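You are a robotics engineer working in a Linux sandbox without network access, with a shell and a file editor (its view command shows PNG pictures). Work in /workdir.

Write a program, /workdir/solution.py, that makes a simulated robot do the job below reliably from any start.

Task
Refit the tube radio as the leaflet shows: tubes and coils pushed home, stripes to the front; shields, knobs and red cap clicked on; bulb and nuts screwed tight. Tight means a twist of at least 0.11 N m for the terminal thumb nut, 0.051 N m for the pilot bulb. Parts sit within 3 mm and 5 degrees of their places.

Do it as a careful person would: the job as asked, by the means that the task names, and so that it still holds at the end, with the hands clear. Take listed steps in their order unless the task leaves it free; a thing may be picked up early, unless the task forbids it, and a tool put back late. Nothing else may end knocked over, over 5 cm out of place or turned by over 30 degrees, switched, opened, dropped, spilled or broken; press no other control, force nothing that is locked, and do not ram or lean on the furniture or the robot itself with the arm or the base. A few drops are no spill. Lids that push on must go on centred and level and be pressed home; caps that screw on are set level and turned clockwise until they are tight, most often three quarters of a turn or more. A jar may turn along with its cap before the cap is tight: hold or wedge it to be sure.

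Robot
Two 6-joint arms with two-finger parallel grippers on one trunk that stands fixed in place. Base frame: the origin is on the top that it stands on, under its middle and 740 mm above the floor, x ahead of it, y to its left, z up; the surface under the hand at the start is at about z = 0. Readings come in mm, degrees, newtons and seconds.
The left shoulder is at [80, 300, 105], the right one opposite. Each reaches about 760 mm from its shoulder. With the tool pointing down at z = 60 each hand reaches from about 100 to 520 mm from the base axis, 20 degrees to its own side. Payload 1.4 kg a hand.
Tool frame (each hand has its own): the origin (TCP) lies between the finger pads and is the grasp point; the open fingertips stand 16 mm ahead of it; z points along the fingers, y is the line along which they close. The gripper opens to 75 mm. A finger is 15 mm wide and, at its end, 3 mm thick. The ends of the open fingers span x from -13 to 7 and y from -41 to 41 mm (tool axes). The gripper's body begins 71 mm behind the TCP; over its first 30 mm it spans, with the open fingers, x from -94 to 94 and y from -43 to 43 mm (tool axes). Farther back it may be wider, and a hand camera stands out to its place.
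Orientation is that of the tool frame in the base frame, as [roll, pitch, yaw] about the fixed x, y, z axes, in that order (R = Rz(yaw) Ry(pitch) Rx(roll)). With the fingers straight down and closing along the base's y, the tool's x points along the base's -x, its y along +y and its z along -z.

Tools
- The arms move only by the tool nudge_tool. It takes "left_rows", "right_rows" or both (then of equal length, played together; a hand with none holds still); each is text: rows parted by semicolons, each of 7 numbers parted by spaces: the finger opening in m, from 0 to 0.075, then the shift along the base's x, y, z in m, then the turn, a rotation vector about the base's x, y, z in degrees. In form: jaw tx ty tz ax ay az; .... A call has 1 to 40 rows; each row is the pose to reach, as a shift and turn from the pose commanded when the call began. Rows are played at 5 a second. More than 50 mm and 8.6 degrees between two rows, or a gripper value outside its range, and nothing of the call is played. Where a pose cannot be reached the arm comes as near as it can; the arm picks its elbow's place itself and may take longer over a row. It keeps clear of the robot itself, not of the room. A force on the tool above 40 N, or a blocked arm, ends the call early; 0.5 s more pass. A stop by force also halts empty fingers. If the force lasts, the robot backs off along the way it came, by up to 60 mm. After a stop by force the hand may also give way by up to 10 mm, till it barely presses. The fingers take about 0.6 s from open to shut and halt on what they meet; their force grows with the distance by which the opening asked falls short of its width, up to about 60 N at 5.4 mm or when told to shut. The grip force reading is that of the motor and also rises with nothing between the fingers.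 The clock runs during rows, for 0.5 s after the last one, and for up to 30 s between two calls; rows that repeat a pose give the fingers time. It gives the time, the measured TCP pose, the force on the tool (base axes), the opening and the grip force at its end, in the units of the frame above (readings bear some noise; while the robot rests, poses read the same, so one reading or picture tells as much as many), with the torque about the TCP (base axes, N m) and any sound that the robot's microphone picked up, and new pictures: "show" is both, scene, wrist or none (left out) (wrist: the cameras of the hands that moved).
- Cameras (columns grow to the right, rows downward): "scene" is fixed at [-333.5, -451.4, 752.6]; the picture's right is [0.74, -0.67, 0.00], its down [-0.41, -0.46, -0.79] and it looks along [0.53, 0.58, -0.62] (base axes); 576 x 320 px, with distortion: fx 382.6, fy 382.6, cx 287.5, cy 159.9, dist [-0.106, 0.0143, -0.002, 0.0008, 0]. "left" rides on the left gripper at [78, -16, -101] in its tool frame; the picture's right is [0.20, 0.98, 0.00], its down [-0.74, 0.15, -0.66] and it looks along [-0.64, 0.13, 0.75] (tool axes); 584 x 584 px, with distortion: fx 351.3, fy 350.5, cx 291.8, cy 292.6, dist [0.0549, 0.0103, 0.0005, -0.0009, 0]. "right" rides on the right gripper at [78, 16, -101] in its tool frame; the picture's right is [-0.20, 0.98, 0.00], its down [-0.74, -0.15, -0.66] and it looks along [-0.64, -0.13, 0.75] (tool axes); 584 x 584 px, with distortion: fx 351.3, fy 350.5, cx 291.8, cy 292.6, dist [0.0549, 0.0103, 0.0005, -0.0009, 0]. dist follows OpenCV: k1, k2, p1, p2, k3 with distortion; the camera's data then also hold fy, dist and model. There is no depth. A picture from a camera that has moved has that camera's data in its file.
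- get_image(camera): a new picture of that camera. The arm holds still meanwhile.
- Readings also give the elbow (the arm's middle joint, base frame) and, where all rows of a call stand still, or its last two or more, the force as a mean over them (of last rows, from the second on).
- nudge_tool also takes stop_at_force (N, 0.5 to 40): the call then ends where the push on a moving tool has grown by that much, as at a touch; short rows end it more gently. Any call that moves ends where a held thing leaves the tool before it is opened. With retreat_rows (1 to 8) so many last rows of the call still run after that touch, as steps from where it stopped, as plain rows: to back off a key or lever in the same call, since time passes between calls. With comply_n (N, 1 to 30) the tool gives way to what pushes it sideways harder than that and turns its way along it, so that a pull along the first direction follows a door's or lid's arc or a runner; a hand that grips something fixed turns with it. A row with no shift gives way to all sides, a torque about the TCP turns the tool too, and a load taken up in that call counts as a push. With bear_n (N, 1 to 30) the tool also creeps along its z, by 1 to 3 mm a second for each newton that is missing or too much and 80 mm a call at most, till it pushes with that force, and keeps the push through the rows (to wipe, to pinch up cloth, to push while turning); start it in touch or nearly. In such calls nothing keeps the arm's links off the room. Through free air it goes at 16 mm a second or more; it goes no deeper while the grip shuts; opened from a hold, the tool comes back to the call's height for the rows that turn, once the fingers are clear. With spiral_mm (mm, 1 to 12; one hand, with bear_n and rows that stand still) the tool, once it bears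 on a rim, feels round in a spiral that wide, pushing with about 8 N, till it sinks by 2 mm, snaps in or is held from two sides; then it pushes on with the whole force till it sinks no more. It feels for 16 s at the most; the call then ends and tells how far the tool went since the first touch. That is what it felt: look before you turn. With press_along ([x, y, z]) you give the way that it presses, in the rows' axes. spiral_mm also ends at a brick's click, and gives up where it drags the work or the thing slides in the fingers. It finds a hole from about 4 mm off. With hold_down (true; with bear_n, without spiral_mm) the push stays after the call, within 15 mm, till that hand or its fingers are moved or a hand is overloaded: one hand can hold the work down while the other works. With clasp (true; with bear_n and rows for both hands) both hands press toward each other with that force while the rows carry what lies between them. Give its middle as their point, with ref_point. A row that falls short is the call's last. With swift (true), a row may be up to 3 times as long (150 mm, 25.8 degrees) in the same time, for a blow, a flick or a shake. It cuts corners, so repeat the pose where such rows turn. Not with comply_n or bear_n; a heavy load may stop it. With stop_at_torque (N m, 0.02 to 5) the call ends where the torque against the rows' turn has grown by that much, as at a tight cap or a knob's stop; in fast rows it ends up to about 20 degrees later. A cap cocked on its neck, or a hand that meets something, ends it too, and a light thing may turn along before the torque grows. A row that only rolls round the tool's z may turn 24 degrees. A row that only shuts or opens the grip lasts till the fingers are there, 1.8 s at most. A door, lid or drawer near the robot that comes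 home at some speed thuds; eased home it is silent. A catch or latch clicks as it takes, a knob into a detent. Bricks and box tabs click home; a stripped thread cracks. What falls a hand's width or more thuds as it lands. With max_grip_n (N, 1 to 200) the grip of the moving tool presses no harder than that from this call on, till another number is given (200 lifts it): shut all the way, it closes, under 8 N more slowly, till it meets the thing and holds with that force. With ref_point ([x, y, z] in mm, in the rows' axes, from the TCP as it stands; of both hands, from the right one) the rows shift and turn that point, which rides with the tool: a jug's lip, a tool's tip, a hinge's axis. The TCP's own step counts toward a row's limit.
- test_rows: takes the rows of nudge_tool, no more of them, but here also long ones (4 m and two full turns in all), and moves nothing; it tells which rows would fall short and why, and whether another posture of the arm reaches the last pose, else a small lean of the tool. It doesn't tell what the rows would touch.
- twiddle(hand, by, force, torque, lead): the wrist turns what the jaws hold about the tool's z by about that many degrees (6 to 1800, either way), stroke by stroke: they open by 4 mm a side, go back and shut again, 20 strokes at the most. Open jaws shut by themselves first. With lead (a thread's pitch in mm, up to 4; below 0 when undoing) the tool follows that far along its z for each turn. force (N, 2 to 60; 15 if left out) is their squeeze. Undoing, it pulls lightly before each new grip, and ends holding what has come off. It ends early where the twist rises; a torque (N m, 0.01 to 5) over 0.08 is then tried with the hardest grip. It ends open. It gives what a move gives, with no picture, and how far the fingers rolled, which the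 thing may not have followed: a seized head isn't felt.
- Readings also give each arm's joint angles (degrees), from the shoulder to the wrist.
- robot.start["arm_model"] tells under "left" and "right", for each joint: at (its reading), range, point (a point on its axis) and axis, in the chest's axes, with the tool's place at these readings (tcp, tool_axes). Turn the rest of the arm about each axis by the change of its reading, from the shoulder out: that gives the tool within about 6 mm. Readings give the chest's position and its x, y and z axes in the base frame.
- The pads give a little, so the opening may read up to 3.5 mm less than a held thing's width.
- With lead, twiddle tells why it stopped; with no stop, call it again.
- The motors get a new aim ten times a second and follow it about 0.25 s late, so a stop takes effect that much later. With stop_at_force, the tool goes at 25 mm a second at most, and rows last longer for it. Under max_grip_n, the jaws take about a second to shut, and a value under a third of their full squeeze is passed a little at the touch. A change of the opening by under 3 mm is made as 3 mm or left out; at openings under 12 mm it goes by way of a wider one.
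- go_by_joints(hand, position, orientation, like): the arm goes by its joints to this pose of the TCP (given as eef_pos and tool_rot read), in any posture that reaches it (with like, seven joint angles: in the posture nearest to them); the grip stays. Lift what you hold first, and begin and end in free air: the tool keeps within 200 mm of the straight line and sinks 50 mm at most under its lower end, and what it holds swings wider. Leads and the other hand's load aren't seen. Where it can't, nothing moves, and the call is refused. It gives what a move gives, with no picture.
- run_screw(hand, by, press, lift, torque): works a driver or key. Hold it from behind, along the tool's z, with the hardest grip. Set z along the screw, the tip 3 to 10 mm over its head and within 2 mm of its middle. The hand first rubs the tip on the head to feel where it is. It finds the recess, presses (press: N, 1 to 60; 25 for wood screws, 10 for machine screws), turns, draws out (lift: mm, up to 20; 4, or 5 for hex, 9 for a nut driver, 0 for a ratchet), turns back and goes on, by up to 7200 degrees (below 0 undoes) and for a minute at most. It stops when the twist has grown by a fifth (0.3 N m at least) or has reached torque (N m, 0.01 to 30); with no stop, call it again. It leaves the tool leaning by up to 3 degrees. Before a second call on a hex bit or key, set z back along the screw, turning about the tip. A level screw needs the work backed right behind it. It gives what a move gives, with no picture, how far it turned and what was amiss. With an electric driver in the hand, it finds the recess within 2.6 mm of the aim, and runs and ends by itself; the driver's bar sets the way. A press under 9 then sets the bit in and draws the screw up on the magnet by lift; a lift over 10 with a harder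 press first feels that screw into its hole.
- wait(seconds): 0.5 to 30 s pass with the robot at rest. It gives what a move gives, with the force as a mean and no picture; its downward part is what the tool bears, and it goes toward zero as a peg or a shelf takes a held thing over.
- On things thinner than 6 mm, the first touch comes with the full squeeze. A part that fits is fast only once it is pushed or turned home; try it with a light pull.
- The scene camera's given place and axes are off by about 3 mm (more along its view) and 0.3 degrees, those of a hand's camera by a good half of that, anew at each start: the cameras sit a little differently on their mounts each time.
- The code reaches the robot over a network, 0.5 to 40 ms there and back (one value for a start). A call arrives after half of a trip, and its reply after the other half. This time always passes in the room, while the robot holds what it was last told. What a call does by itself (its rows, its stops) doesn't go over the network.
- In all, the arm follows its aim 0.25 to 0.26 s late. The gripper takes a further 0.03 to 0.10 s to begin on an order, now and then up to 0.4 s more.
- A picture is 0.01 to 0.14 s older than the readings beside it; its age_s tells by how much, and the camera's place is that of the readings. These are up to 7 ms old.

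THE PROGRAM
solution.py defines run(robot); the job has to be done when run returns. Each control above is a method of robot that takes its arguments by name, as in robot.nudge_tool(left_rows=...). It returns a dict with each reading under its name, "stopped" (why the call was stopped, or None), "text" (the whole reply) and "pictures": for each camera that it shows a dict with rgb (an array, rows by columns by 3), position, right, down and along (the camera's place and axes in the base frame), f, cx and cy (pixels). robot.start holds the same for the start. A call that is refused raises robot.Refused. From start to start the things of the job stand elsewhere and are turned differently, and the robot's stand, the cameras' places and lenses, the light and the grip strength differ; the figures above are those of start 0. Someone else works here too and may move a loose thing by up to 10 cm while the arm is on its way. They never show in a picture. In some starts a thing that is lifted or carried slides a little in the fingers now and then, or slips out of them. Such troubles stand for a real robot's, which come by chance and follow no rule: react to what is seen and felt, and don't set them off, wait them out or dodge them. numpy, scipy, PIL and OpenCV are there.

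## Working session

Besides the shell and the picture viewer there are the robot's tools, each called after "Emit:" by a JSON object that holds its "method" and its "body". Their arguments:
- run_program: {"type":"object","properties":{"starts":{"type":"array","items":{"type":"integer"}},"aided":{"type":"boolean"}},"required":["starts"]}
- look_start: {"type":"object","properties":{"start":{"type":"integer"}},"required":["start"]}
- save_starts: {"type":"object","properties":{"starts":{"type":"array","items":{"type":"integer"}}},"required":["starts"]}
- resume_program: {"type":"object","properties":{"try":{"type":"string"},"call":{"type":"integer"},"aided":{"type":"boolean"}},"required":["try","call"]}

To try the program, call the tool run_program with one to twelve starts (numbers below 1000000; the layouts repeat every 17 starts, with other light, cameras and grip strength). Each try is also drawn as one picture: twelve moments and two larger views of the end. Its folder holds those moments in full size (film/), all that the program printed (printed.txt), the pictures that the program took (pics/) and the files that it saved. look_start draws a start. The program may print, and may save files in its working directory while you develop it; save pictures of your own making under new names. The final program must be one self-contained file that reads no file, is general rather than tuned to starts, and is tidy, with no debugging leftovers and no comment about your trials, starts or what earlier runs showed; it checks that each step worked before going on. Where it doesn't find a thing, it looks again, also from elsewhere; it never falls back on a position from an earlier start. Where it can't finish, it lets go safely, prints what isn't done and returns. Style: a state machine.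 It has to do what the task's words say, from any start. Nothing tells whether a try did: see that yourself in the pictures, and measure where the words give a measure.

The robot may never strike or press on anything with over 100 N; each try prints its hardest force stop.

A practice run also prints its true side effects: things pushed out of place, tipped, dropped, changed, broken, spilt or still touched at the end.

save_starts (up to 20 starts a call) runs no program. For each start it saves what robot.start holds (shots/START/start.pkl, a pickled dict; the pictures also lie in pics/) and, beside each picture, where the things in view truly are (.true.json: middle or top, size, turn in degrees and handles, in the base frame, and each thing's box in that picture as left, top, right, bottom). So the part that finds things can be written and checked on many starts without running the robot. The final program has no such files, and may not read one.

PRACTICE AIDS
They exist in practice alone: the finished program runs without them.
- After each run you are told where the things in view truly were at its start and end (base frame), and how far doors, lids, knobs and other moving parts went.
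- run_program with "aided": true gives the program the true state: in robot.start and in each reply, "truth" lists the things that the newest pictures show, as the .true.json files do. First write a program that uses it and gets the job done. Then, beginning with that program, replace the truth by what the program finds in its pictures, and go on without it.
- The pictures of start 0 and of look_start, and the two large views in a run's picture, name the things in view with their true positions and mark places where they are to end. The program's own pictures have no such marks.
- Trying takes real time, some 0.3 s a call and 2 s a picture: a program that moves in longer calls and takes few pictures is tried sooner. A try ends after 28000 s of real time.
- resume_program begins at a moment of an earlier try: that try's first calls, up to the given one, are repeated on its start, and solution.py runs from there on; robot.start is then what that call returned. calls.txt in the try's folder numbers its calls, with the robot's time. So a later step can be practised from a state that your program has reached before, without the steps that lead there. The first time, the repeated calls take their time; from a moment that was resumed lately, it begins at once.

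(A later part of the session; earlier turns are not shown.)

View /workdir/pics/all0.png

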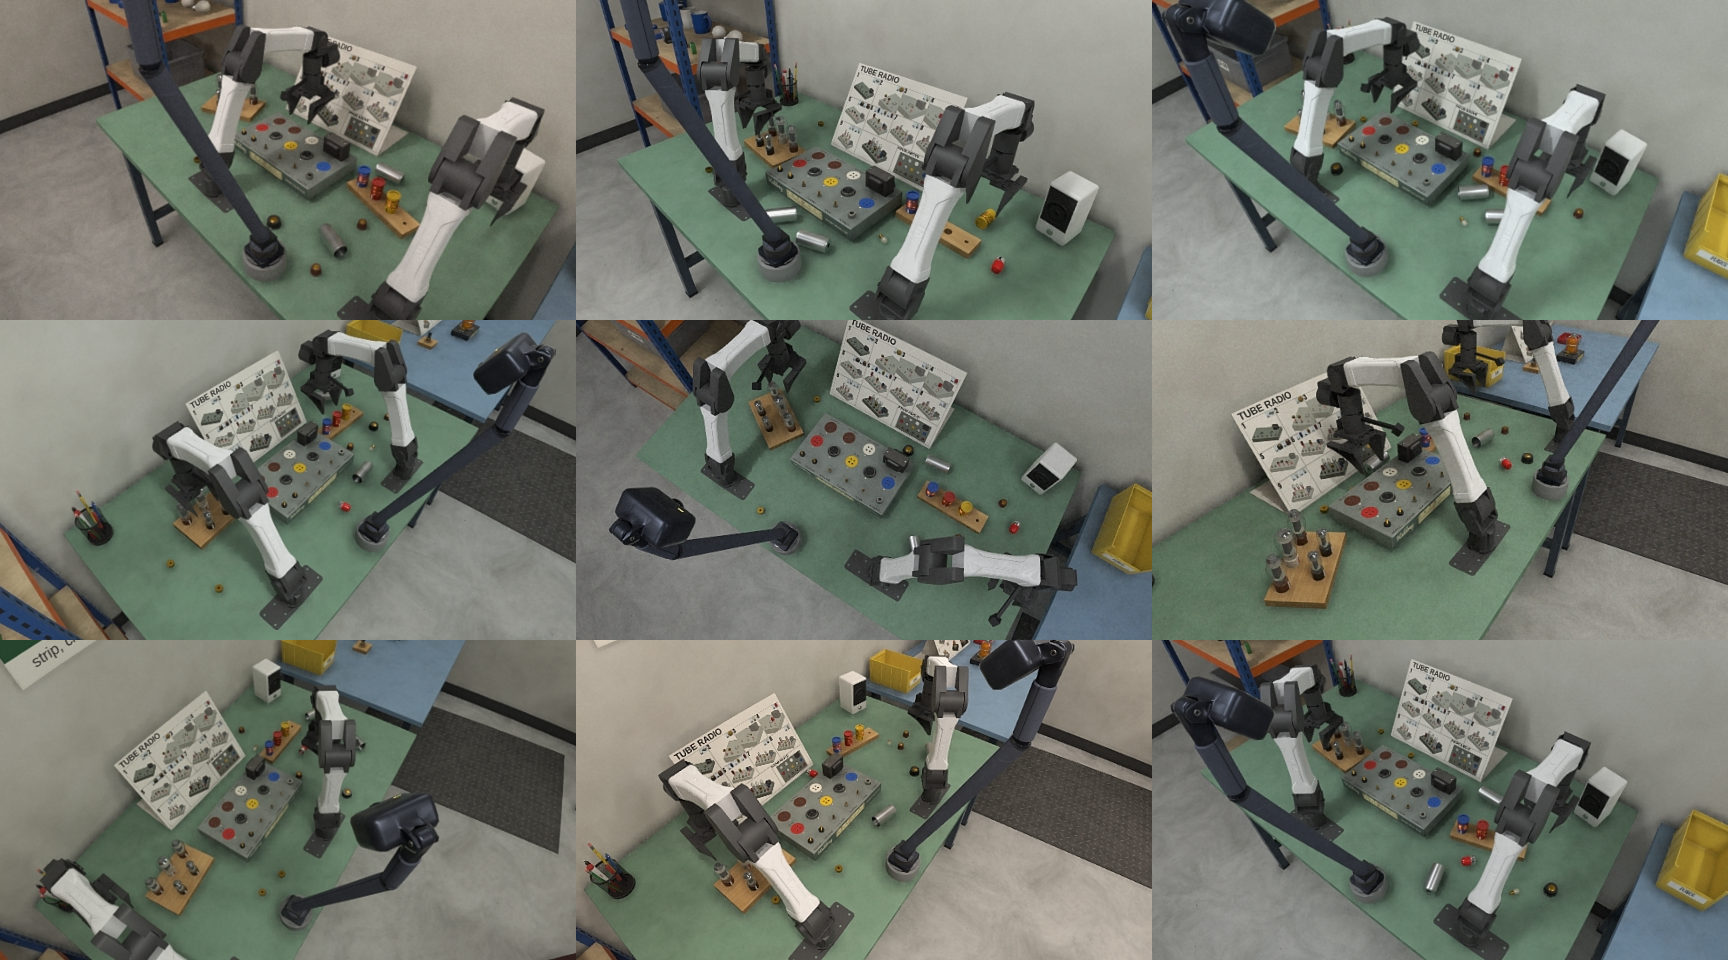

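```bash
mkdir -p /workdir/dev && cd /workdir/dev && cat > kin0.py <<'EOF'
import numpy as np, pickle
from scipy.spatial.transform import Rotation as Rot
def rv(a,deg): return Rot.from_rotvec(np.asarray(a,float)*np.radians(deg)).as_matrix()
def fk_model(m,q):
    R=np.eye(3);t=np.zeros(3);pts=[];axs=[]
    for i in range(7):
        a=np.array(m['axis'][i]);p=np.array(m['point'][i])
        pts.append(R@p+t);axs.append(R@a)
        if np.linalg.norm(a)<.5: continue
        Ri=rv(a/np.linalg.norm(a),q[i]-m['at'][i])
        t=t+R@(p-Ri@p);R=R@Ri
    return R@np.array(m['tcp'])+t,R@np.array(m['tool_axes']).T,np.array(pts),np.array(axs)
if __name__=='__main__':
    np.set_printoptions(precision=2,suppress=True)
    for s in (0,1,4,11):
        d=pickle.load(open(f'/workdir/shots/{s}/start.pkl','rb'))
        print(d['chest position'],d['chest axes'])
        for h in ('left','right'):
            m=d['arm_model'][h]
            p,R,pts,axs=fk_model(m,[0,0,0,90,90,90,0])
            print(s,h,p,R.ravel(),pts[[0,1,3,4,5,6]].ravel(),axs[[0,1,3,4,5,6]].ravel() if s==0 else '')
    for s in range(17):
        d=pickle.load(open(f'/workdir/shots/{s}/start.pkl','rb'))
        o=[]
        for h in ('left','right'):
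            c=d['pictures'][h];R=Rot.from_euler('xyz',d[h+'_tool_rot'],degrees=True).as_matrix()
            o+=[R.T@(c['position']-d[h+'_eef_pos']),R.T@c['along'],c['f'],c['fy'],c['cx'],c['cy'],c['dist'][0]]
        print(s,*o)
EOF
python3 kin0.py
```

```text
[0.1, 0.1, 104.9] [[1.0, 0.0, 0.0], [0.0, 1.0, 0.0], [0.0, 0.0, 1.0]]
0 left [280.97 299.99  83.73] [-1. -0.  0. -0.  1. -0. -0. -0. -1.] [ 60.   300.   -40.9   80.   299.93  -0.    79.95 299.99 263.97 325.01
 299.96 324.09 364.44 300.01 250.09 324.94 300.06 214.75] [ 0.  0. -1. -0.  1.  0. -0.  1. -0. -0.  1. -0.  1.  0.  0. -0.  0.  1.]
0 right [ 280.99 -300.     83.78] [-1. -0.  0. -0.  1. -0. -0.  0. -1.] [  60.   -300.    -40.9    80.   -299.93    0.     79.96 -299.98  264.04
  325.   -299.96  324.08  364.49 -299.99  250.05  324.94 -300.03  214.72] [ 0.  0.  1. -0.  1.  0. -0.  1.  0. -0.  1.  0. -1. -0. -0.  0. -0. -1.]
[0.1, -0.0, 105.0] [[1.0, 0.0, 0.0], [0.0, 1.0, 0.0], [0.0, 0.0, 1.0]]
1 left [280.95 300.06  83.79] [-1.  0. -0. -0.  1. -0.  0. -0. -1.] [ 60.   300.   -40.9   79.99 299.99   0.    79.97 299.98 264.07 325.06
 300.   324.05 364.52 300.04 250.09 324.94 300.   214.74] 
1 right [ 280.95 -300.03   83.68] [-1.  0. -0.  0.  1.  0.  0.  0. -1.] [  60.   -300.    -40.9    80.   -300.03    0.     79.96 -299.95  264.04
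  324.97 -300.03  324.04  364.49 -299.97  249.98  325.02 -300.03  214.68] 
[-0.0, 0.1, 105.0] [[1.0, 0.0, 0.0], [0.0, 1.0, 0.0], [0.0, 0.0, 1.0]]
4 left [281.   299.96  83.68] [-1.  0. -0.  0.  1. -0.  0. -0. -1.] [ 60.   300.   -40.9   80.   300.02   0.    79.96 300.02 264.04 324.97
 300.   324.03 364.5  300.02 250.02 324.98 300.01 214.68] 
4 right [ 281.   -299.97   83.73] [-1.  0. -0. -0.  1. -0.  0. -0. -1.] [  60.   -300.    -40.9    79.99 -300.01    0.     80.04 -299.96  264.02
  324.97 -299.94  324.01  364.48 -299.97  250.03  325.03 -300.    214.7 ] 
[0.1, -0.1, 105.1] [[1.0, 0.0, 0.0], [0.0, 1.0, 0.0], [0.0, 0.0, 1.0]]
11 left [280.98 300.03  83.76] [-1. -0. -0. -0.  1.  0. -0.  0. -1.] [ 60.   300.   -40.9   80.   300.01   0.    79.99 299.96 264.06 324.97
 299.96 324.06 364.51 299.97 250.07 325.   300.   214.71] 
11 right [ 281.06 -300.06   83.68] [-1. -0.  0. -0.  1.  0. -0.  0. -1.] [  60.   -300.    -40.9    80.02 -299.93    0.     79.96 -299.96  264.07
  324.99 -300.    323.99  364.48 -300.01  250.02  324.96 -300.02  214.69] 
0 [  78.04  -16.35 -100.6 ] [-0.64  0.13  0.75] 351.3 350.5 291.8 292.6 0.0549 [  78.41   16.94 -100.73] [-0.64 -0.13  0.75] 351.3 350.5 291.8 292.6 0.0549
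1 [  78.    -16.69 -100.2 ] [-0.64  0.13  0.75] 351.3 350.5 291.8 292.6 0.0549 [  78.73   17.12 -101.09] [-0.64 -0.13  0.75] 351.3 350.5 291.8 292.6 0.0549
2 [  78.23  -16.8  -100.88] [-0.64  0.13  0.75] 351.3 350.5 291.8 292.6 0.0549 [  78.54   16.84 -100.85] [-0.64 -0.13  0.75] 351.3 350.5 291.8 292.6 0.0549
3 [  77.92  -16.76 -100.64] [-0.64  0.13  0.75] 351.3 350.5 291.8 292.6 0.0549 [  78.89   17.28 -100.64] [-0.64 -0.13  0.75] 351.3 350.5 291.8 292.6 0.0549
4 [  77.84  -16.95 -100.61] [-0.64  0.13  0.75] 351.3 350.5 291.8 292.6 0.0549 [  78.49   17.02 -100.74] [-0.64 -0.13  0.75] 351.3 350.5 291.8 292.6 0.0549
5 [  78.09  -16.68 -100.43] [-0.64  0.13  0.75] 351.3 350.5 291.8 292.6 0.0549 [  78.39   16.84 -101.22] [-0.64 -0.13  0.75] 351.3 350.5 291.8 292.6 0.0549
6 [  77.8   -16.58 -100.74] [-0.64  0.13  0.75] 351.3 350.5 291.8 292.6 0.0549 [  78.58   16.8  -101.21] [-0.64 -0.13  0.75] 351.3 350.5 291.8 292.6 0.0549
7 [  77.96  -16.62 -100.6 ] [-0.64  0.13  0.75] 351.3 350.5 291.8 292.6 0.0549 [  78.38   16.84 -101.05] [-0.64 -0.13  0.75] 351.3 350.5 291.8 292.6 0.0549
8 [  77.96  -16.31 -100.65] [-0.64  0.13  0.76] 351.3 350.5 291.8 292.6 0.0549 [  78.2    16.88 -100.77] [-0.64 -0.14  0.76] 351.3 350.5 291.8 292.6 0.0549
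9 [  77.77  -16.85 -100.9 ] [-0.64  0.13  0.75] 351.3 350.5 291.8 292.6 0.0549 [  78.63   17.14 -100.75] [-0.64 -0.13  0.75] 351.3 350.5 291.8 292.6 0.0549
10 [  78.23  -16.65 -100.63] [-0.64  0.13  0.75] 351.3 350.5 291.8 292.6 0.0549 [  78.39   17.08 -100.79] [-0.64 -0.13  0.76] 351.3 350.5 291.8 292.6 0.0549
11 [  77.92  -16.32 -100.58] [-0.64  0.13  0.75] 351.3 350.5 291.8 292.6 0.0549 [  78.74   17.14 -101.04] [-0.64 -0.13  0.75] 351.3 350.5 291.8 292.6 0.0549
12 [  77.85  -16.85 -100.57] [-0.64  0.13  0.75] 351.3 350.5 291.8 292.6 0.0549 [  78.57   16.65 -100.96] [-0.64 -0.13  0.75] 351.3 350.5 291.8 292.6 0.0549
13 [  77.93  -16.63 -100.6 ] [-0.64  0.13  0.75] 351.3 350.5 291.8 292.6 0.0549 [  78.43   17.34 -100.97] [-0.64 -0.13  0.75] 351.3 350.5 291.8 292.6 0.0549
14 [  77.93  -16.85 -100.63] [-0.64  0.13  0.75] 351.3 350.5 291.8 292.6 0.0549 [  78.32   17.02 -101.  ] [-0.64 -0.13  0.75] 351.3 350.5 291.8 292.6 0.0549
15 [  78.05  -16.77 -100.64] [-0.64  0.13  0.75] 351.3 350.5 291.8 292.6 0.0549 [  78.83   16.82 -100.62] [-0.64 -0.13  0.75] 351.3 350.5 291.8 292.6 0.0549
16 [  78.18  -16.73 -100.53] [-0.64  0.13  0.75] 351.3 350.5 291.8 292.6 0.0549 [  78.42   17.1  -101.16] [-0.64 -0.13  0.75] 351.3 350.5 291.8 292.6 0.0549
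```

```bash
cd /workdir/dev && cat > kin.py <<'EOF'
import numpy as np
from scipy.spatial.transform import Rotation

def rot_x(d):
    c, s = np.cos(np.radians(d)), np.sin(np.radians(d))
    return np.array([[1, 0, 0], [0, c, -s], [0, s, c]])
def rot_y(d):
    c, s = np.cos(np.radians(d)), np.sin(np.radians(d))
    return np.array([[c, 0, s], [0, 1, 0], [-s, 0, c]])
def rot_z(d):
    c, s = np.cos(np.radians(d)), np.sin(np.radians(d))
    return np.array([[c, -s, 0], [s, c, 0], [0, 0, 1]])
DOWN = np.diag([-1.0, 1.0, -1.0])
SY = {'left': 300.0, 'right': -300.0}
def from_reading(h, q):
    s = 1 if h == 'right' else -1
    return np.array([s*q[0], q[1], q[3]-90, q[4]-90, -s*(q[5]-90), -s*q[6]])
def to_reading(h, a):
    s = 1 if h == 'right' else -1
    return [s*a[0], a[1], 0, a[2]+90, a[3]+90, 90-s*a[4], -s*a[5]]
LO = np.array([-148, -88, -88, -178, -88, -118.]); HI = np.array([148, 118, 85, -2, 88, 118.])
def fk(h, a):
    R = rot_z(a[0]); p = np.array([60, SY[h], 105.]) + R @ [20, 0, 0]
    R = R @ rot_y(a[1]); p = p + R @ [0, 0, 264]
    R = R @ rot_y(a[2]); p = p + R @ [245, 0, 60]
    R = R @ rot_y(a[3]); p = p + R @ [0, 0, -74]
    R = R @ rot_x(a[4]) @ rot_z(a[5]); p = p + R @ [-44, 0, -166.3]
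    return p, R @ DOWN
def ik(h, p, R):
    w = p + R @ [-44, 0, -166.3] - [60, SY[h], 105]
    a0 = np.degrees(np.arctan2(w[1], w[0]))
    M = rot_z(-a0) @ R @ DOWN
    a4 = np.degrees(np.arcsin(np.clip(-M[1, 2], -1, 1)))
    phi = np.degrees(np.arctan2(M[0, 2], M[2, 2]))
    a5 = np.degrees(np.arctan2(M[1, 0], M[1, 1]))
    v = rot_z(-a0) @ w + rot_y(phi) @ [0, 0, 74] - [20, 0, 0]
    L1, L2 = 264., np.hypot(245, 60); d = np.hypot(v[0], v[2])
    if d > L1+L2-1 or d < 30: return None
    a1 = np.degrees(np.arctan2(v[0], v[2]) - np.arccos((L1**2+d*d-L2**2)/(2*L1*d)))
    a2 = 180 - np.degrees(np.arccos((L1**2+L2**2-d*d)/(2*L1*L2))) - np.degrees(np.arctan2(245, 60))
    return np.array([a0, a1, a2, phi-a1-a2, a4, a5])
def tool(yaw, tilt):
    return rot_z(yaw) @ rot_y(-tilt) @ DOWN
if __name__ == '__main__':
    import pickle
    np.set_printoptions(precision=2, suppress=True)
    for s in (1, 4):
        d = pickle.load(open(f'/workdir/shots/{s}/start.pkl', 'rb'))
        for h in SY:
            a = from_reading(h, d[h+'_joint angles']); p, R = fk(h, a)
            print(p-d[h+'_eef_pos'], Rotation.from_matrix(R).as_euler('xyz', degrees=True), d[h+'_tool_rot'], ik(h, p, R)-a)
EOF
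python3 kin.py
cat > ex1.py <<'EOF'
import os, time, pickle, sys
def run(robot):
    np.set_printoptions(precision=1, suppress=True)
    print(os.getcwd(), os.listdir('.'), os.cpu_count(), os.path.exists('/workdir/dev'), [m for m in dir(robot) if not m.startswith('_')])
    log = []
    def go(h, p, R):
        a = ik(h, np.array(p, float), R)
        t = time.time()
        r = robot.go_by_joints(hand=h, position=[float(v) for v in p], orientation=[float(v) for v in Rotation.from_matrix(R).as_euler('xyz', degrees=True)], like=[float(v) for v in to_reading(h, a)])
        t1 = time.time()
        im = robot.get_image(camera=h)
        print(h, p, r[h+'_eef_pos'], a, from_reading(h, r[h+'_joint angles'])-a, r['clock'], r[h+'_ft_force'], round(t1-t, 2), round(time.time()-t1, 2))
        log.append((h, r, im))
        return r, im
    r, im = go('left', [300, 400, 300], tool(20, 45))
    print(r['text']); print(im.keys(), im['text'])
    go('left', [330, 110, 330], tool(-30, 25))
    go('left', [480, 120, 330], tool(-10, 50))
    go('left', [540, 220, 290], tool(-10, 50))
    go('left', [540, 50, 290], tool(-10, 50))
    go('left', [510, 220, 190], tool(-10, 45))
    go('left', [510, 50, 190], tool(-10, 45))
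    go('left', [350, 110, 175], tool(-30, 5))
    go('right', [330, -130, 260], tool(90, 50))
    go('right', [330, -130, 340], tool(90, 70))
    robot.get_image(camera='scene')
    pickle.dump(log, open('log.pkl', 'wb'))
EOF
sed '/^if __name__/,$d' kin.py | cat - ex1.py > ../solution.py
python3 -c "
from kin import *
np.set_printoptions(precision=1, suppress=True)
for h,p,y,t in [('left', [300, 400, 300],20, 45),('left', [330, 110, 330], -30, 25),('left', [480, 120, 330], -10, 50),('left', [540, 50, 290],-10, 50),('left', [510, 50, 190], -10, 45),('left', [350, 110, 175], -30, 5),('right', [330, -130, 260],90, 50),('right', [330, -130, 340],90, 70)]: print(ik(h,np.array(p),tool(y,t)))
"
```

```text
[ 0.17 -0.26 -0.14] [-179.7    -0.53  179.7 ] [-179.7, -0.6, 179.8] [ 0.  0. -0.  0. -0. -0.]
[-0.08  0.32  0.11] [179.82  -1.9  179.9 ] [179.8, -1.9, 179.9] [ 0. -0.  0.  0.  0. -0.]
[ 0.28  0.05 -0.2 ] [-179.81   -1.6  -179.9 ] [-179.8, -1.6, 180.0] [ 0.  0. -0.  0.  0. -0.]
[-0.09  0.14 -0.49] [-179.23   -0.38  179.79] [-179.2, -0.3, 179.8] [ 0. -0.  0. -0. -0. -0.]
[ 23.9 -22.3  -1.  -21.7  -2.8  -2.8]
None
[-26.8  22.  -50.4 -20.3  12.8  11. ]
None
[-32.8  26.3 -24.3 -44.7  15.9  16.5]
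[-33.   24.1 -27.   -2.1   0.3   3. ]
[ 14.7   1.6 -11.8  -6.6  47.8  67.8]
[  6.1   4.7 -25.    4.   69.1  72.7]
```

```bash
cd /workdir/dev && sed -i "s/\[330, 110, 330\], tool(-30, 25)/[330, 110, 280], tool(-30, 25)/; s/\[540, 50, 290\], tool(-10, 50)/[530, 60, 280], tool(-15, 55)/" ex1.py && sed '/^if __name__/,$d' kin.py | cat - ex1.py > ../solution.py
python3 -c "
from kin import *
np.set_printoptions(precision=1, suppress=True)
for h,p,y,t in [('left', [330, 110, 280], -30, 25),('left', [530, 60, 280],-15, 55),('left', [540, 220, 290],-10, 50)]: print(ik(h,np.array(p),tool(y,t)))
"
```

```text
[-35.7  10.3 -33.5  -1.7   2.4   5.1]
[-30.2  25.5 -38.  -41.5  12.4   8.9]
[ -9.3  20.4 -36.6 -33.8  -0.5  -0.4]
```

Emit:
{"method": "run_program", "body": {"starts": [1], "aided": true}}

```text
start 1: the program crashed; ended at 10 s after 19 calls; force stops 0; side effects: none; picture: runs/003_start1/film.png
truly, at the start (base frame, mm): terminal thumb nut middle [542.0, 453.0, 7.0], turned 67.0 degrees; terminal thumb nut middle [83.0, 487.0, 7.0], turned -76.0 degrees; pilot bulb middle [235.0, -122.0, 8.0], turned 73.0 degrees; red bulb cap middle [344.0, -388.0, 14.0], turned 7.0 degrees; red coil middle [359.0, -177.0, 41.0], turned -91.0 degrees; yellow coil middle [480.0, -286.0, 17.0], turned -89.0 degrees; blue coil middle [360.0, -117.0, 41.0], turned -91.0 degrees; slim tube middle [279.0, 474.0, 50.0], turned -97.0 degrees; slim tube middle [270.0, 405.0, 50.0], turned -97.0 degrees; tube shield middle [99.0, -10.0, 20.0], turned 110.0 degrees; tube shield middle [104.0, 129.0, 20.0], turned -37.0 degrees; power tube middle [352.0, 501.0, 62.0], turned -97.0 degrees; power tube middle [336.0, 362.0, 62.0], turned -97.0 degrees; rectifier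 tube middle [344.0, 431.0, 63.0], turned -97.0 degrees; tube holder middle [309.0, 435.0, 10.0], turned -97.0 degrees; coil holder middle [359.0, -202.0, 10.0], turned -91.0 degrees
truly, at the end (base frame, mm): terminal thumb nut middle [542.0, 453.0, 7.0], turned 67.0 degrees; terminal thumb nut middle [83.0, 487.0, 7.0], turned -76.0 degrees; pilot bulb middle [235.0, -122.0, 8.0], turned 73.0 degrees; red bulb cap middle [344.0, -388.0, 14.0], turned 7.0 degrees; large knob middle [422.0, 15.0, 10.0], turned -144.0 degrees; red coil middle [359.0, -177.0, 41.0], turned -91.0 degrees; yellow coil middle [480.0, -286.0, 17.0], turned -89.0 degrees; blue coil middle [360.0, -117.0, 41.0], turned -91.0 degrees; slim tube middle [279.0, 474.0, 50.0], turned -97.0 degrees; slim tube middle [270.0, 405.0, 50.0], turned -97.0 degrees; tube shield middle [99.0, -10.0, 20.0], turned 110.0 degrees; tube shield middle [104.0, 129.0, 20.0], turned -37.0 degrees; power tube middle [352.0, 501.0, 62.0], turned -97.0 degrees; power tube middle [336.0, 362.0, 62.0], turned -97.0 degrees; rectifier tube middle [344.0, 431.0, 63.0], turned -97.0 degrees; radio chassis middle [275.0, 110.0, 53.0], turned -90.0 degrees
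2.8]
left_elbow: [-15.2, 266.0, 348.8]
right_eef_pos: [397.3, -296.8, 119.2]
right_tool_rot: [179.8, -1.8, 179.9]
right_ft_force: [0.7, -0.4, 0.2]
right_ft_torque: [0.0, 0.01, 0.01]
right_width: 75.0
right_grip_force: 0.0
right_joint angles: [0.4, 26.4, 0.0, 73.7, 81.8, 89.8, 0.5]
right_elbow: [196.9, -299.2, 342.0]
chest position: [0.1, -0.0, 105.0]
chest axes: [[1.0, 0.0, 0.0], [0.0, 1.0, 0.0], [0.0, 0.0, 1.0]]
dict_keys(['stopped', 'text', 'taken', 'truth', 'pictures']) taken
left [330, 110, 280] [333.2, 108.2, 281.9] [-35.7  10.3 -33.5  -1.7   2.4   5.1] [ 0.1 -0.7  0.8 -1.7  0.1  0.1] 2.5 [-3.3, 4.3, -7.3] 0.78 0.61
left [480, 120, 330] [480.0, 119.8, 329.6] [-26.8  22.  -50.4 -20.3  12.8  11. ] [-0.  -0.3  0.6 -0.4 -0.2 -0.5] 3.5 [-6.9, 2.6, -6.2] 0.53 0.47
left [540, 220, 290] [541.5, 221.1, 286.5] [ -9.3  20.4 -36.6 -33.8  -0.5  -0.4] [ 0.1  0.7 -0.5  0.4  0.1  0.1] 4.5 [4.6, -0.2, 4.3] 0.49 0.49
left [530, 60, 280] [528.7, 57.3, 279.4] [-30.2  25.5 -38.  -41.5  12.4   8.9] [-0.3 -0.   0.1 -0.1 -0.3 -0.1] 5.5 [-1.6, -0.1, -1.8] 0.51 0.59
left [510, 220, 190] [510.6, 220.0, 189.7] [-10.1  10.3  -2.6 -52.8   0.1   0.1] [-0.1  0.3 -0.3  0.3  0.4  0.2] 6.6 [5.4, -0.7, 3.3] 0.68 0.55
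left [510, 50, 190] [507.4, 46.4, 191.5] [-32.8  26.3 -24.3 -44.7  15.9  16.5] [-0.5 -0.6  0.7 -0.5  0.1 -0. ] 7.7 [-2.5, 1.7, -0.3] 0.55 0.57
left [350, 110, 175] [355.5, 105.4, 171.2] [-33.   24.1 -27.   -2.1   0.3   3. ] [-0.   0.2  0.5 -1.9 -0.2  0. ] 8.7 [5.8, -2.8, 1.6] 0.52 0.56
right [330, -130, 260] [329.7, -130.2, 262.6] [ 14.7   1.6 -11.8  -6.6  47.8  67.8] [ 0.1 -0.2 -0.4  0.  -0.3  0. ] 9.9 [-1.5, 0.2, -0.3] 0.64 0.61
Traceback (most recent call last):
  File "solution.py", line 68, in run
    go('right', [330, -130, 340], tool(90, 70))
    ~~^^^^^^^^^^^^^^^^^^^^^^^^^^^^^^^^^^^^^^^^^
  File "solution.py", line 52, in go
    r = robot.go_by_joints(hand=h, position=[float(v) for v in p], orientation=[float(v) for v in Rotation.from_matrix(R).as_euler('xyz', degrees=True)], like=[float(v) for v in to_reading(h, a)])
Refused: it found no way there; nothing moved
```

```bash
cd /workdir/runs/003_start1; ls . pics | tr '\n' ' '; head -c 700 printed.txt; echo; head -4 calls.txt | cut -c1-250
```

```text
.: calls.txt film film.png pics printed.txt solution.py  pics: 000_left.json 000_left.png 000_right.json 000_right.png 000_scene.json 000_scene.png 002_left.json 002_left.png 004_left.json 004_left.png 006_left.json 006_left.png 008_left.json 008_left.png 011_left.json 011_left.png 013_left.json 013_left.png 015_left.json 015_left.png 017_left.json 017_left.png 019_right.json 019_right.png /workdir/runs/003_start1 ['.link', 'solution.py', 'printed.txt', 'pics'] 2 True ['Refused', 'start']
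left [300, 400, 300] [299.5, 400.6, 302.2] [ 23.9 -22.3  -1.  -21.7  -2.8  -2.8] [ 0.2 -0.4  0.2 -0.4 -0.1 -0. ] 1.1 [-0.9, -0.7, -0.8] 0.59 0.69
clock: 1.1
left_eef_pos: [299.5, 400.6, 302.2]
left_tool_rot: [180.0, 45.8, -159.9]
left_ft_force: [-0.9, -0.7, -0.8]
left_ft_torque: [0.02, -0.03, 0.03]
left_width: 75.0
left_grip_force: 0.1
left_joint angles: [-24.1, -22.7, 0.0, 89.2, 67.9, 87.1, -2.8]
left_elbow: [-15.2, 266.0, 348.8]
right_eef_pos: [397.3, -296.8, 119.2]
right_tool_rot: [179.8, -1.8, 179.9]
right_ft_force: [0.7, -0.4, 0.2]
right_ft_torque: [0.0, 0.01, 0.01]
right_width: 75.0
rig
1 1.1 s go_by_joints
2 1.1 s get_image
3 2.5 s go_by_joints
4 2.5 s get_image
```

View /workdir/runs/003_start1/film.png

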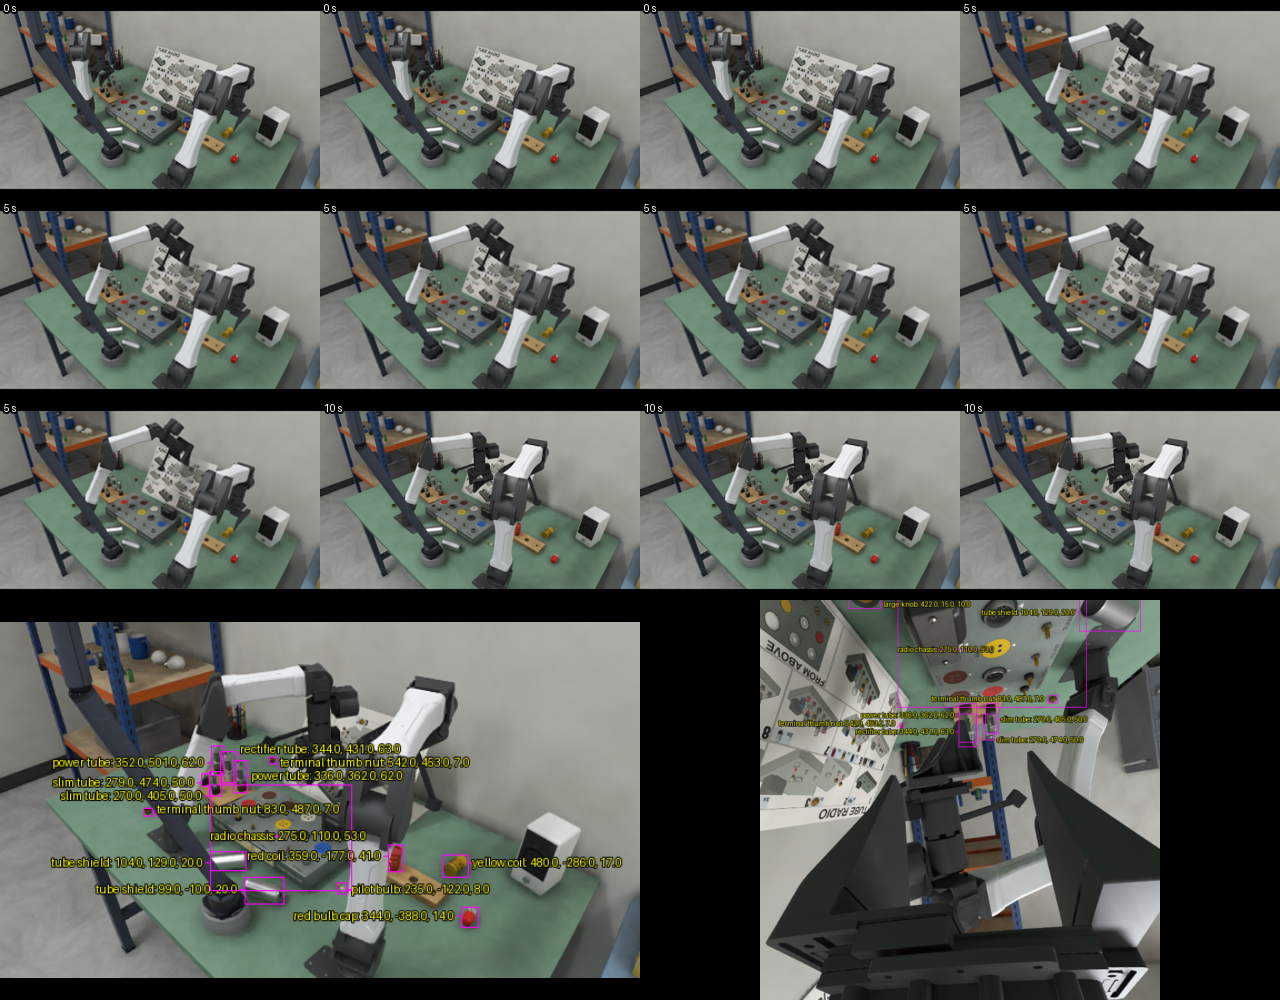

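```bash
cd /workdir/dev; cat > mont.py <<'EOF'
import sys,cv2,numpy as np,glob
# usage: mont.py rundir cols scale id[:x0,y0,x1,y1] ...   (crops in the upright picture)
d,cols,sc=sys.argv[1],int(sys.argv[2]),float(sys.argv[3])
d=sorted(glob.glob(f'/workdir/runs/{d}*'))[-1] if not d.startswith('/') else d
ims=[];crop=None
for a in sys.argv[4:]:
    n,*c=a.split(':')
    f=sorted(glob.glob(f'{d}/pics/{int(n):03d}_*.png') if n.isdigit() else glob.glob(f'{d}/{n}*.png')+glob.glob(f'{d}/{n}*.jpg'))[0]
    im=cv2.imread(f)
    if 'scene' not in f and '/pics/' in f: im=im[::-1,::-1]
    if c: crop=[int(v) for v in c[0].split(',')]
    if crop: im=im[crop[1]:crop[3],crop[0]:crop[2]]
    im=cv2.resize(im,None,fx=sc,fy=sc,interpolation=cv2.INTER_CUBIC if sc>1 else cv2.INTER_AREA)
    cv2.putText(im,n,(3,14),0,.5,(0,255,255),1);ims.append(im)
H=max(i.shape[0] for i in ims);W=max(i.shape[1] for i in ims)
ims=[np.pad(i,((0,H-i.shape[0]),(0,W-i.shape[1]),(0,0))) for i in ims]
while len(ims)%cols: ims.append(ims[0]*0)
cv2.imwrite('/workdir/pics/m.png',np.vstack([np.hstack(ims[i:i+cols]) for i in range(0,len(ims),cols)]))
EOF
python3 mont.py 003 2 1.6 8:0,100,584,584 11 13 15
```

```text
(no output)
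```

View /workdir/pics/m.png

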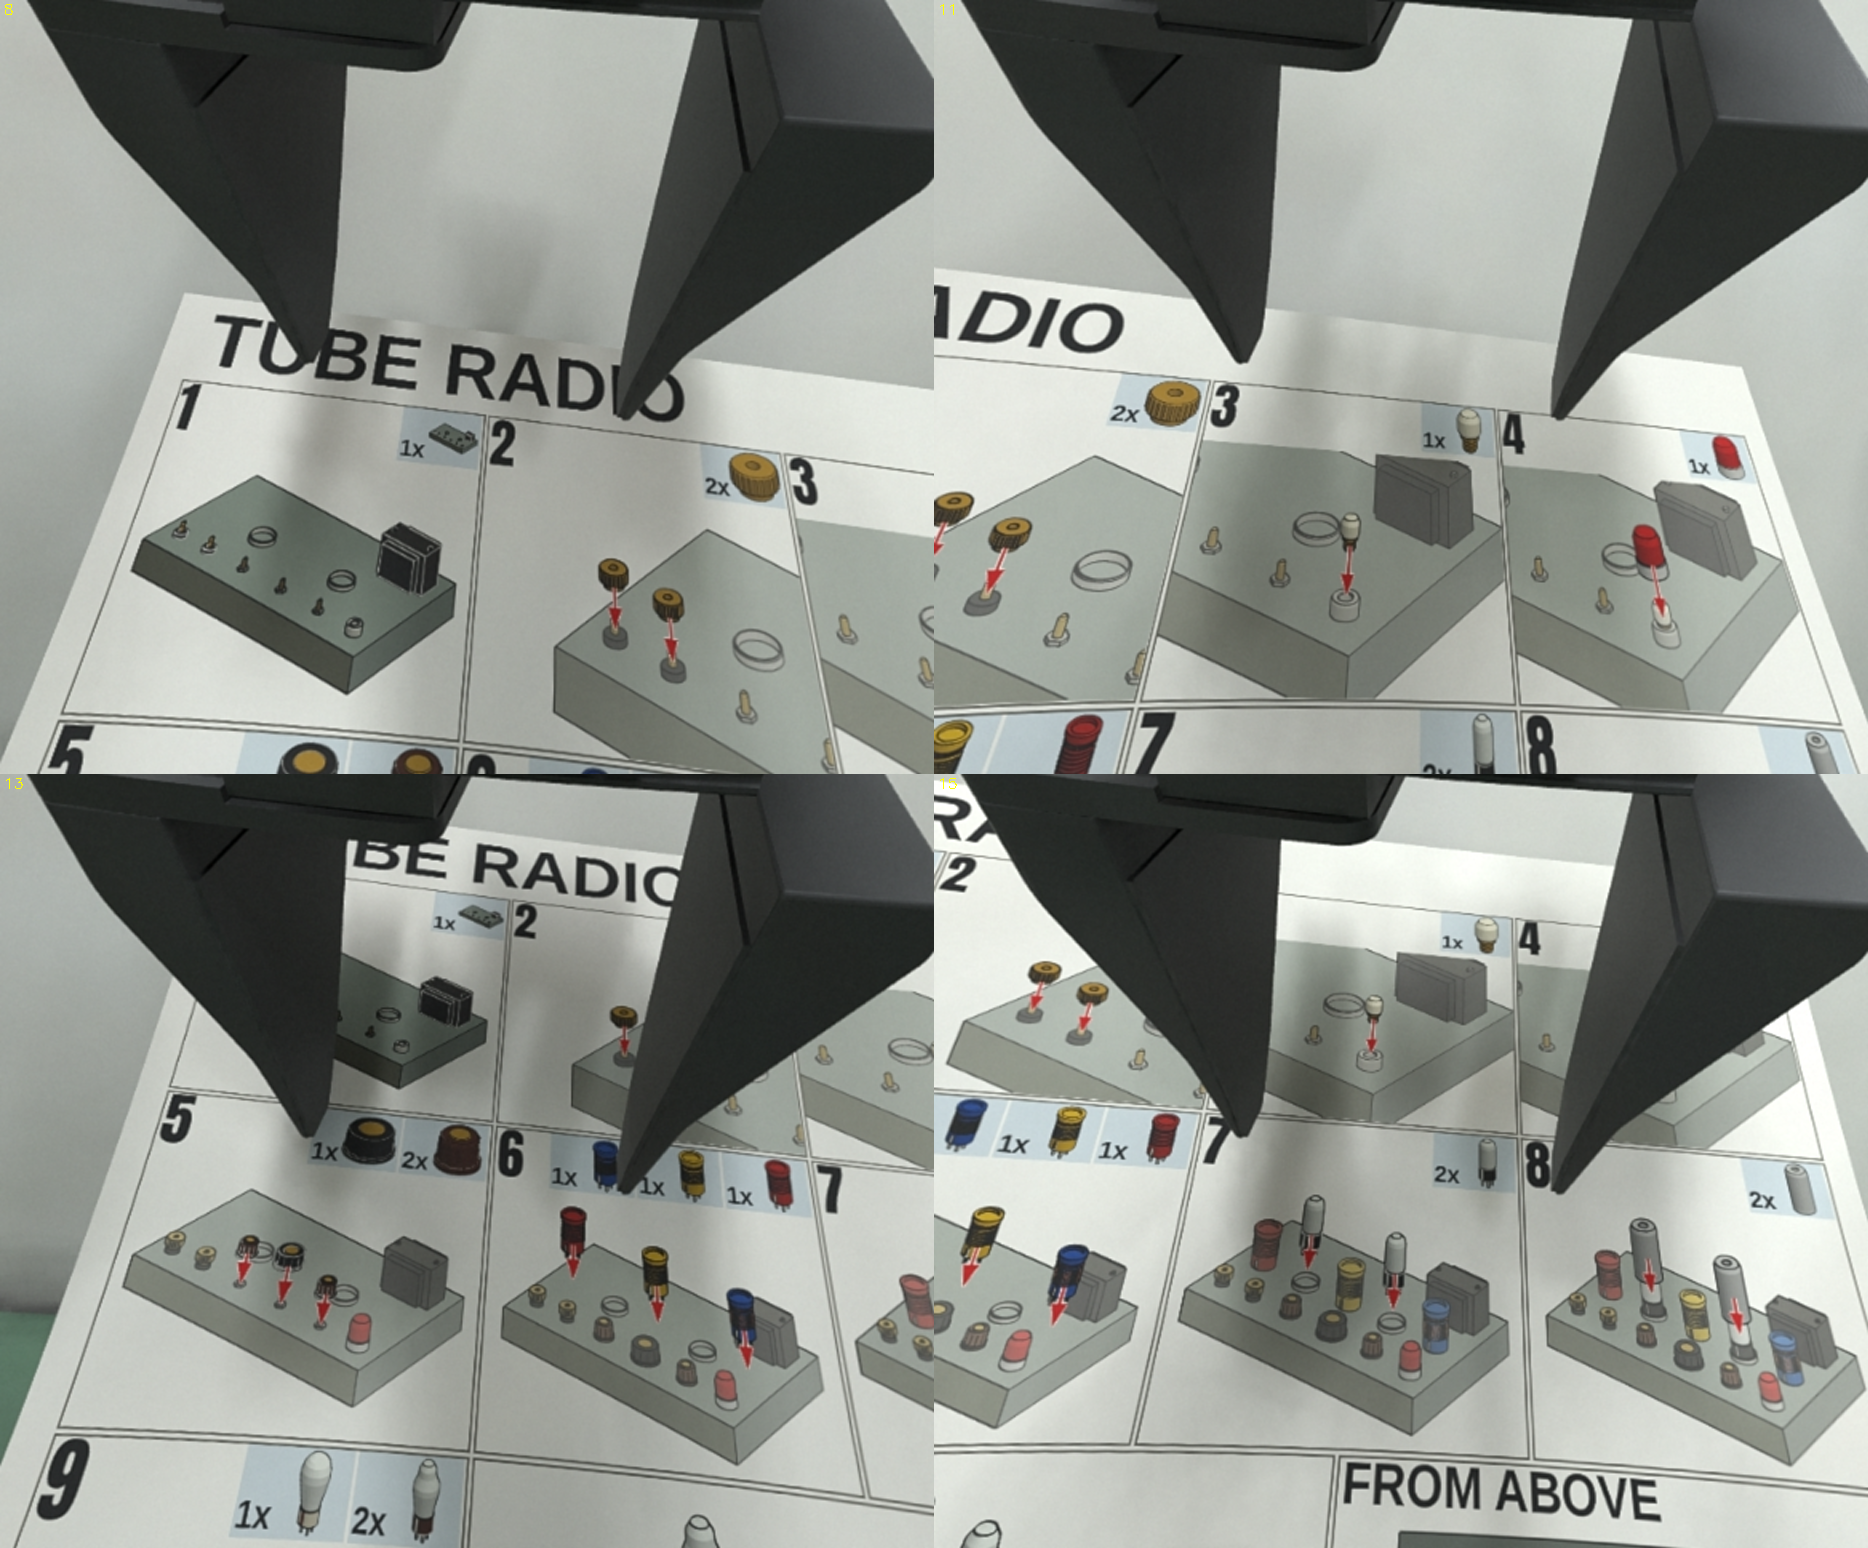

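```bash
cd /workdir/dev; python3 mont.py 003 2 1.4 2:0,150,584,584 4 17 6
```

```text
(no output)
```

View /workdir/pics/m.png

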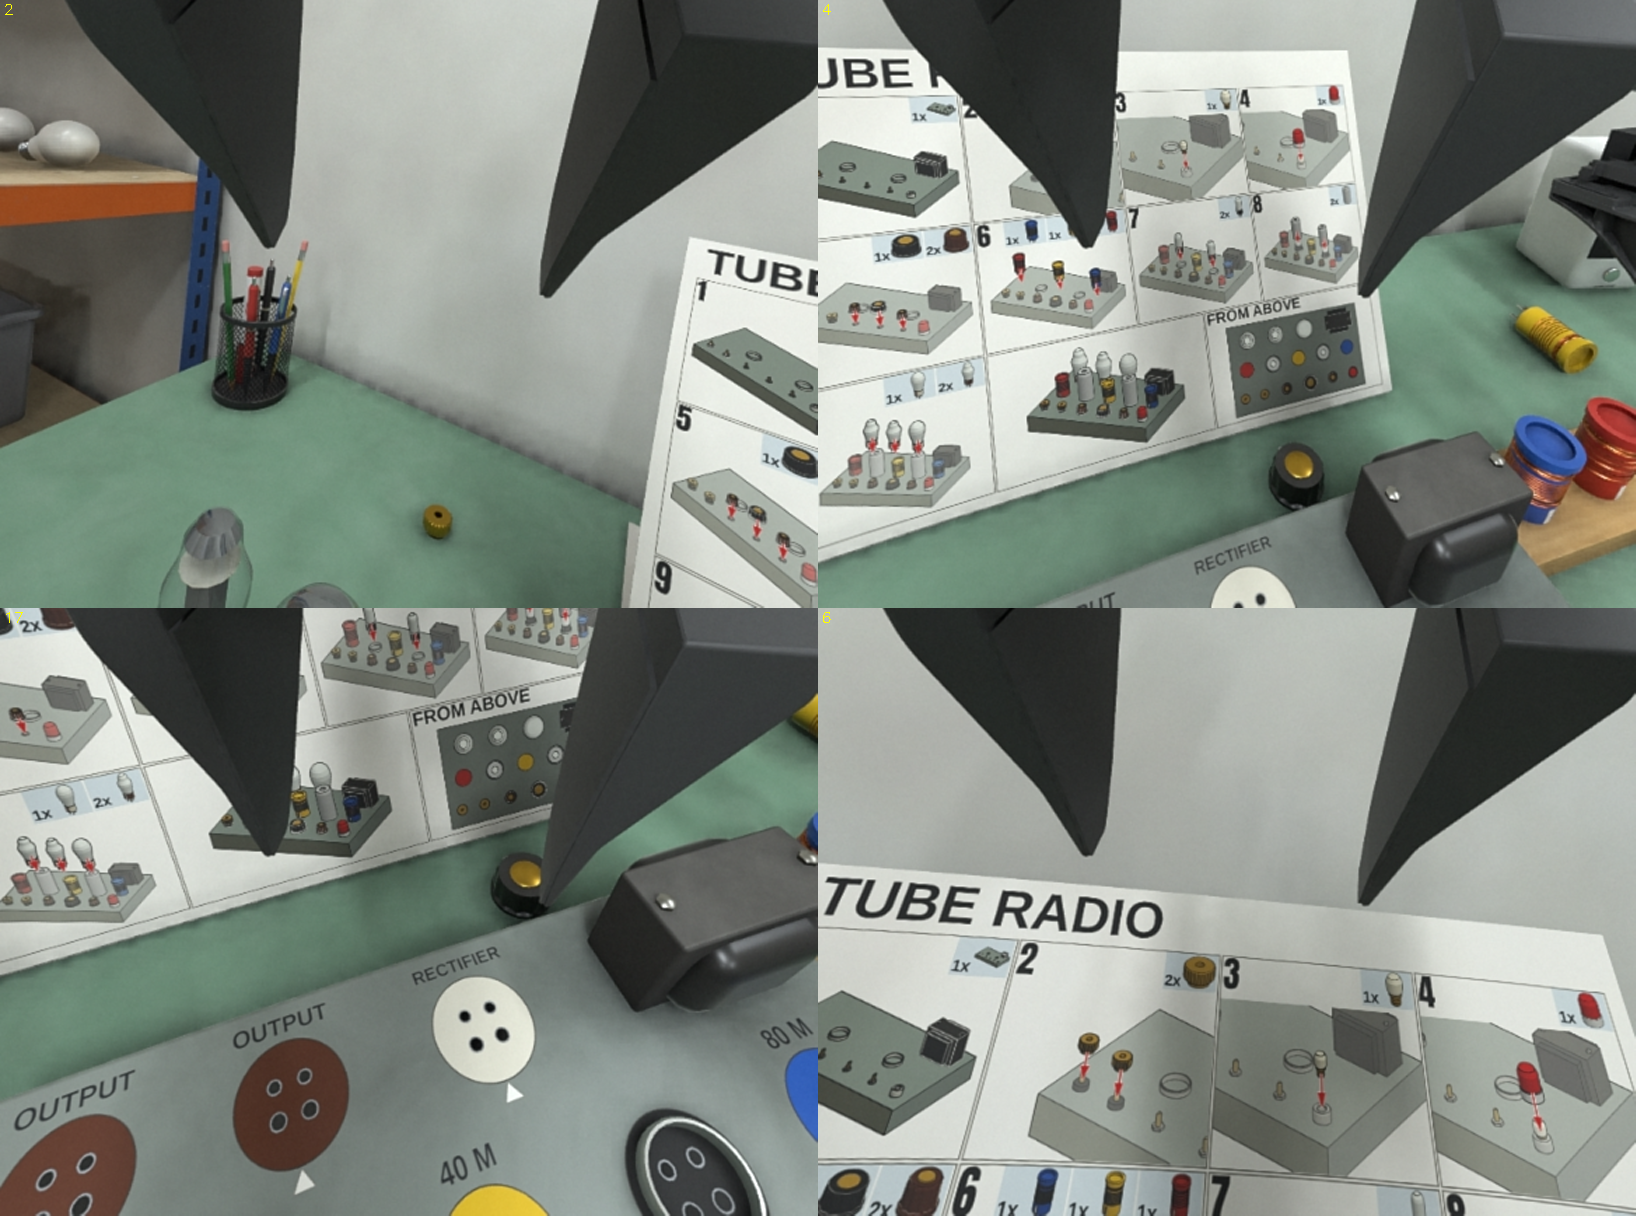

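```bash
cd /workdir/dev && cat > ex2.py <<'EOF'
import os, time, pickle, sys
CAMP = {'left': np.array([78, -16.7, -100.6]), 'right': np.array([78.5, 17, -100.9])}
def lowest(h, a):
    p, R = fk(h, a)
    pts = np.array([[0, 41, 16], [0, -41, 16], [98, 40, -90], [98, -40, -90], [-94, 43, -71], [-94, -43, -71], [-44, 0, -166]]) @ R.T + p
    return pts
def okay(h, a, cx, zmin=128):
    P = lowest(h, a)
    return P[:, 2].min() > zmin and P[:, 0].max() < cx+170 and P[:, 0].min() > 110 and np.all(a > LO+3) and np.all(a < HI-3)
def run(robot):
    np.set_printoptions(precision=1, suppress=True)
    rng = np.random.default_rng(1)
    log = []
    cmd = {h: (np.array(robot.start[h+'_eef_pos']), Rotation.from_euler('xyz', robot.start[h+'_tool_rot'], degrees=True).as_matrix()) for h in SY}
    def go(h, a, pic=True, jaw=75):
        p0, R0 = cmd[h]; a0 = ik(h, p0, R0)
        n = int(np.abs(a-a0).sum()/7)+2
        for k in range(0, n, 40):
            p0, R0 = cmd[h]; rows = []
            for s in np.linspace(0, 1, n+1)[1:][k:k+40]:
                p, R = fk(h, a0+(a-a0)*s)
                rows.append(' '.join('%.5f' % v for v in [jaw/1000, *(p-p0)/1000, *Rotation.from_matrix(R @ R0.T).as_rotvec(degrees=True)]))
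            r = robot.nudge_tool(**{h+'_rows': ';'.join(rows)})
            cmd[h] = p, R
        e1 = from_reading(h, r[h+'_joint angles'])-a
        r = robot.wait(seconds=0.5)
        print(h, a, e1, from_reading(h, r[h+'_joint angles'])-a, r['clock'], r[h+'_ft_force'], r['stopped'])
        if pic: log.append((h, a, r, robot.get_image(camera=h)))
    C = {1: (275, 110)}[1] if abs(robot.start['left_eef_pos'][1]-486) < 20 else (325, 110)
    park = {'left': np.array([40, -30, -10, -10, 0, 0.]), 'right': np.array([-40, -30, -10, -10, 0, 0.])}
    for h in SY:
        go(h, ik(h, cmd[h][0]+[0, 0, 60], rot_y(-15) @ cmd[h][1]), False); go(h, park[h], False)
    for h in SY:
        cur = park[h]; n = 0
        while n < 30:
            a = rng.uniform([-70, -40, -60, -60, -60, -110], [70, 50, 40, -2, 60, 110])
            if not okay(h, a, C[0]): continue
            p, R = fk(h, a)
            c = p+R @ CAMP[h]; d = R @ [-0.47, 0.1 if h == 'left' else -0.1, 0.88]
            if d[2] > -0.6: continue
            t = (40-c[2])/d[2]; hit = c+t*d
            if abs(hit[0]-C[0]-20) > 40 or abs(hit[1]-C[1]) > 90 or t > 380: continue
            if not all(okay(h, cur+(a-cur)*s, C[0], 122) or (n == 0 and lowest(h, cur+(a-cur)*s)[:, 2].min() > 130) for s in np.linspace(0, 1, 12)): continue
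            go(h, a); cur = a; n += 1
        for j in (60, 45, 30, 15, 0, 75): go(h, cur, True, j)
        go(h, np.r_[cur[0], -30, -10, -10, 0, 0], False); go(h, park[h], False)
    pickle.dump(log, open('log.pkl', 'wb'))
EOF
sed '/^if __name__/,$d' kin.py | cat - ex2.py > ../solution.py; df -h /workdir | tail -1
```

```text
/dev/vda        252G  1.4G   80G   2% /
```

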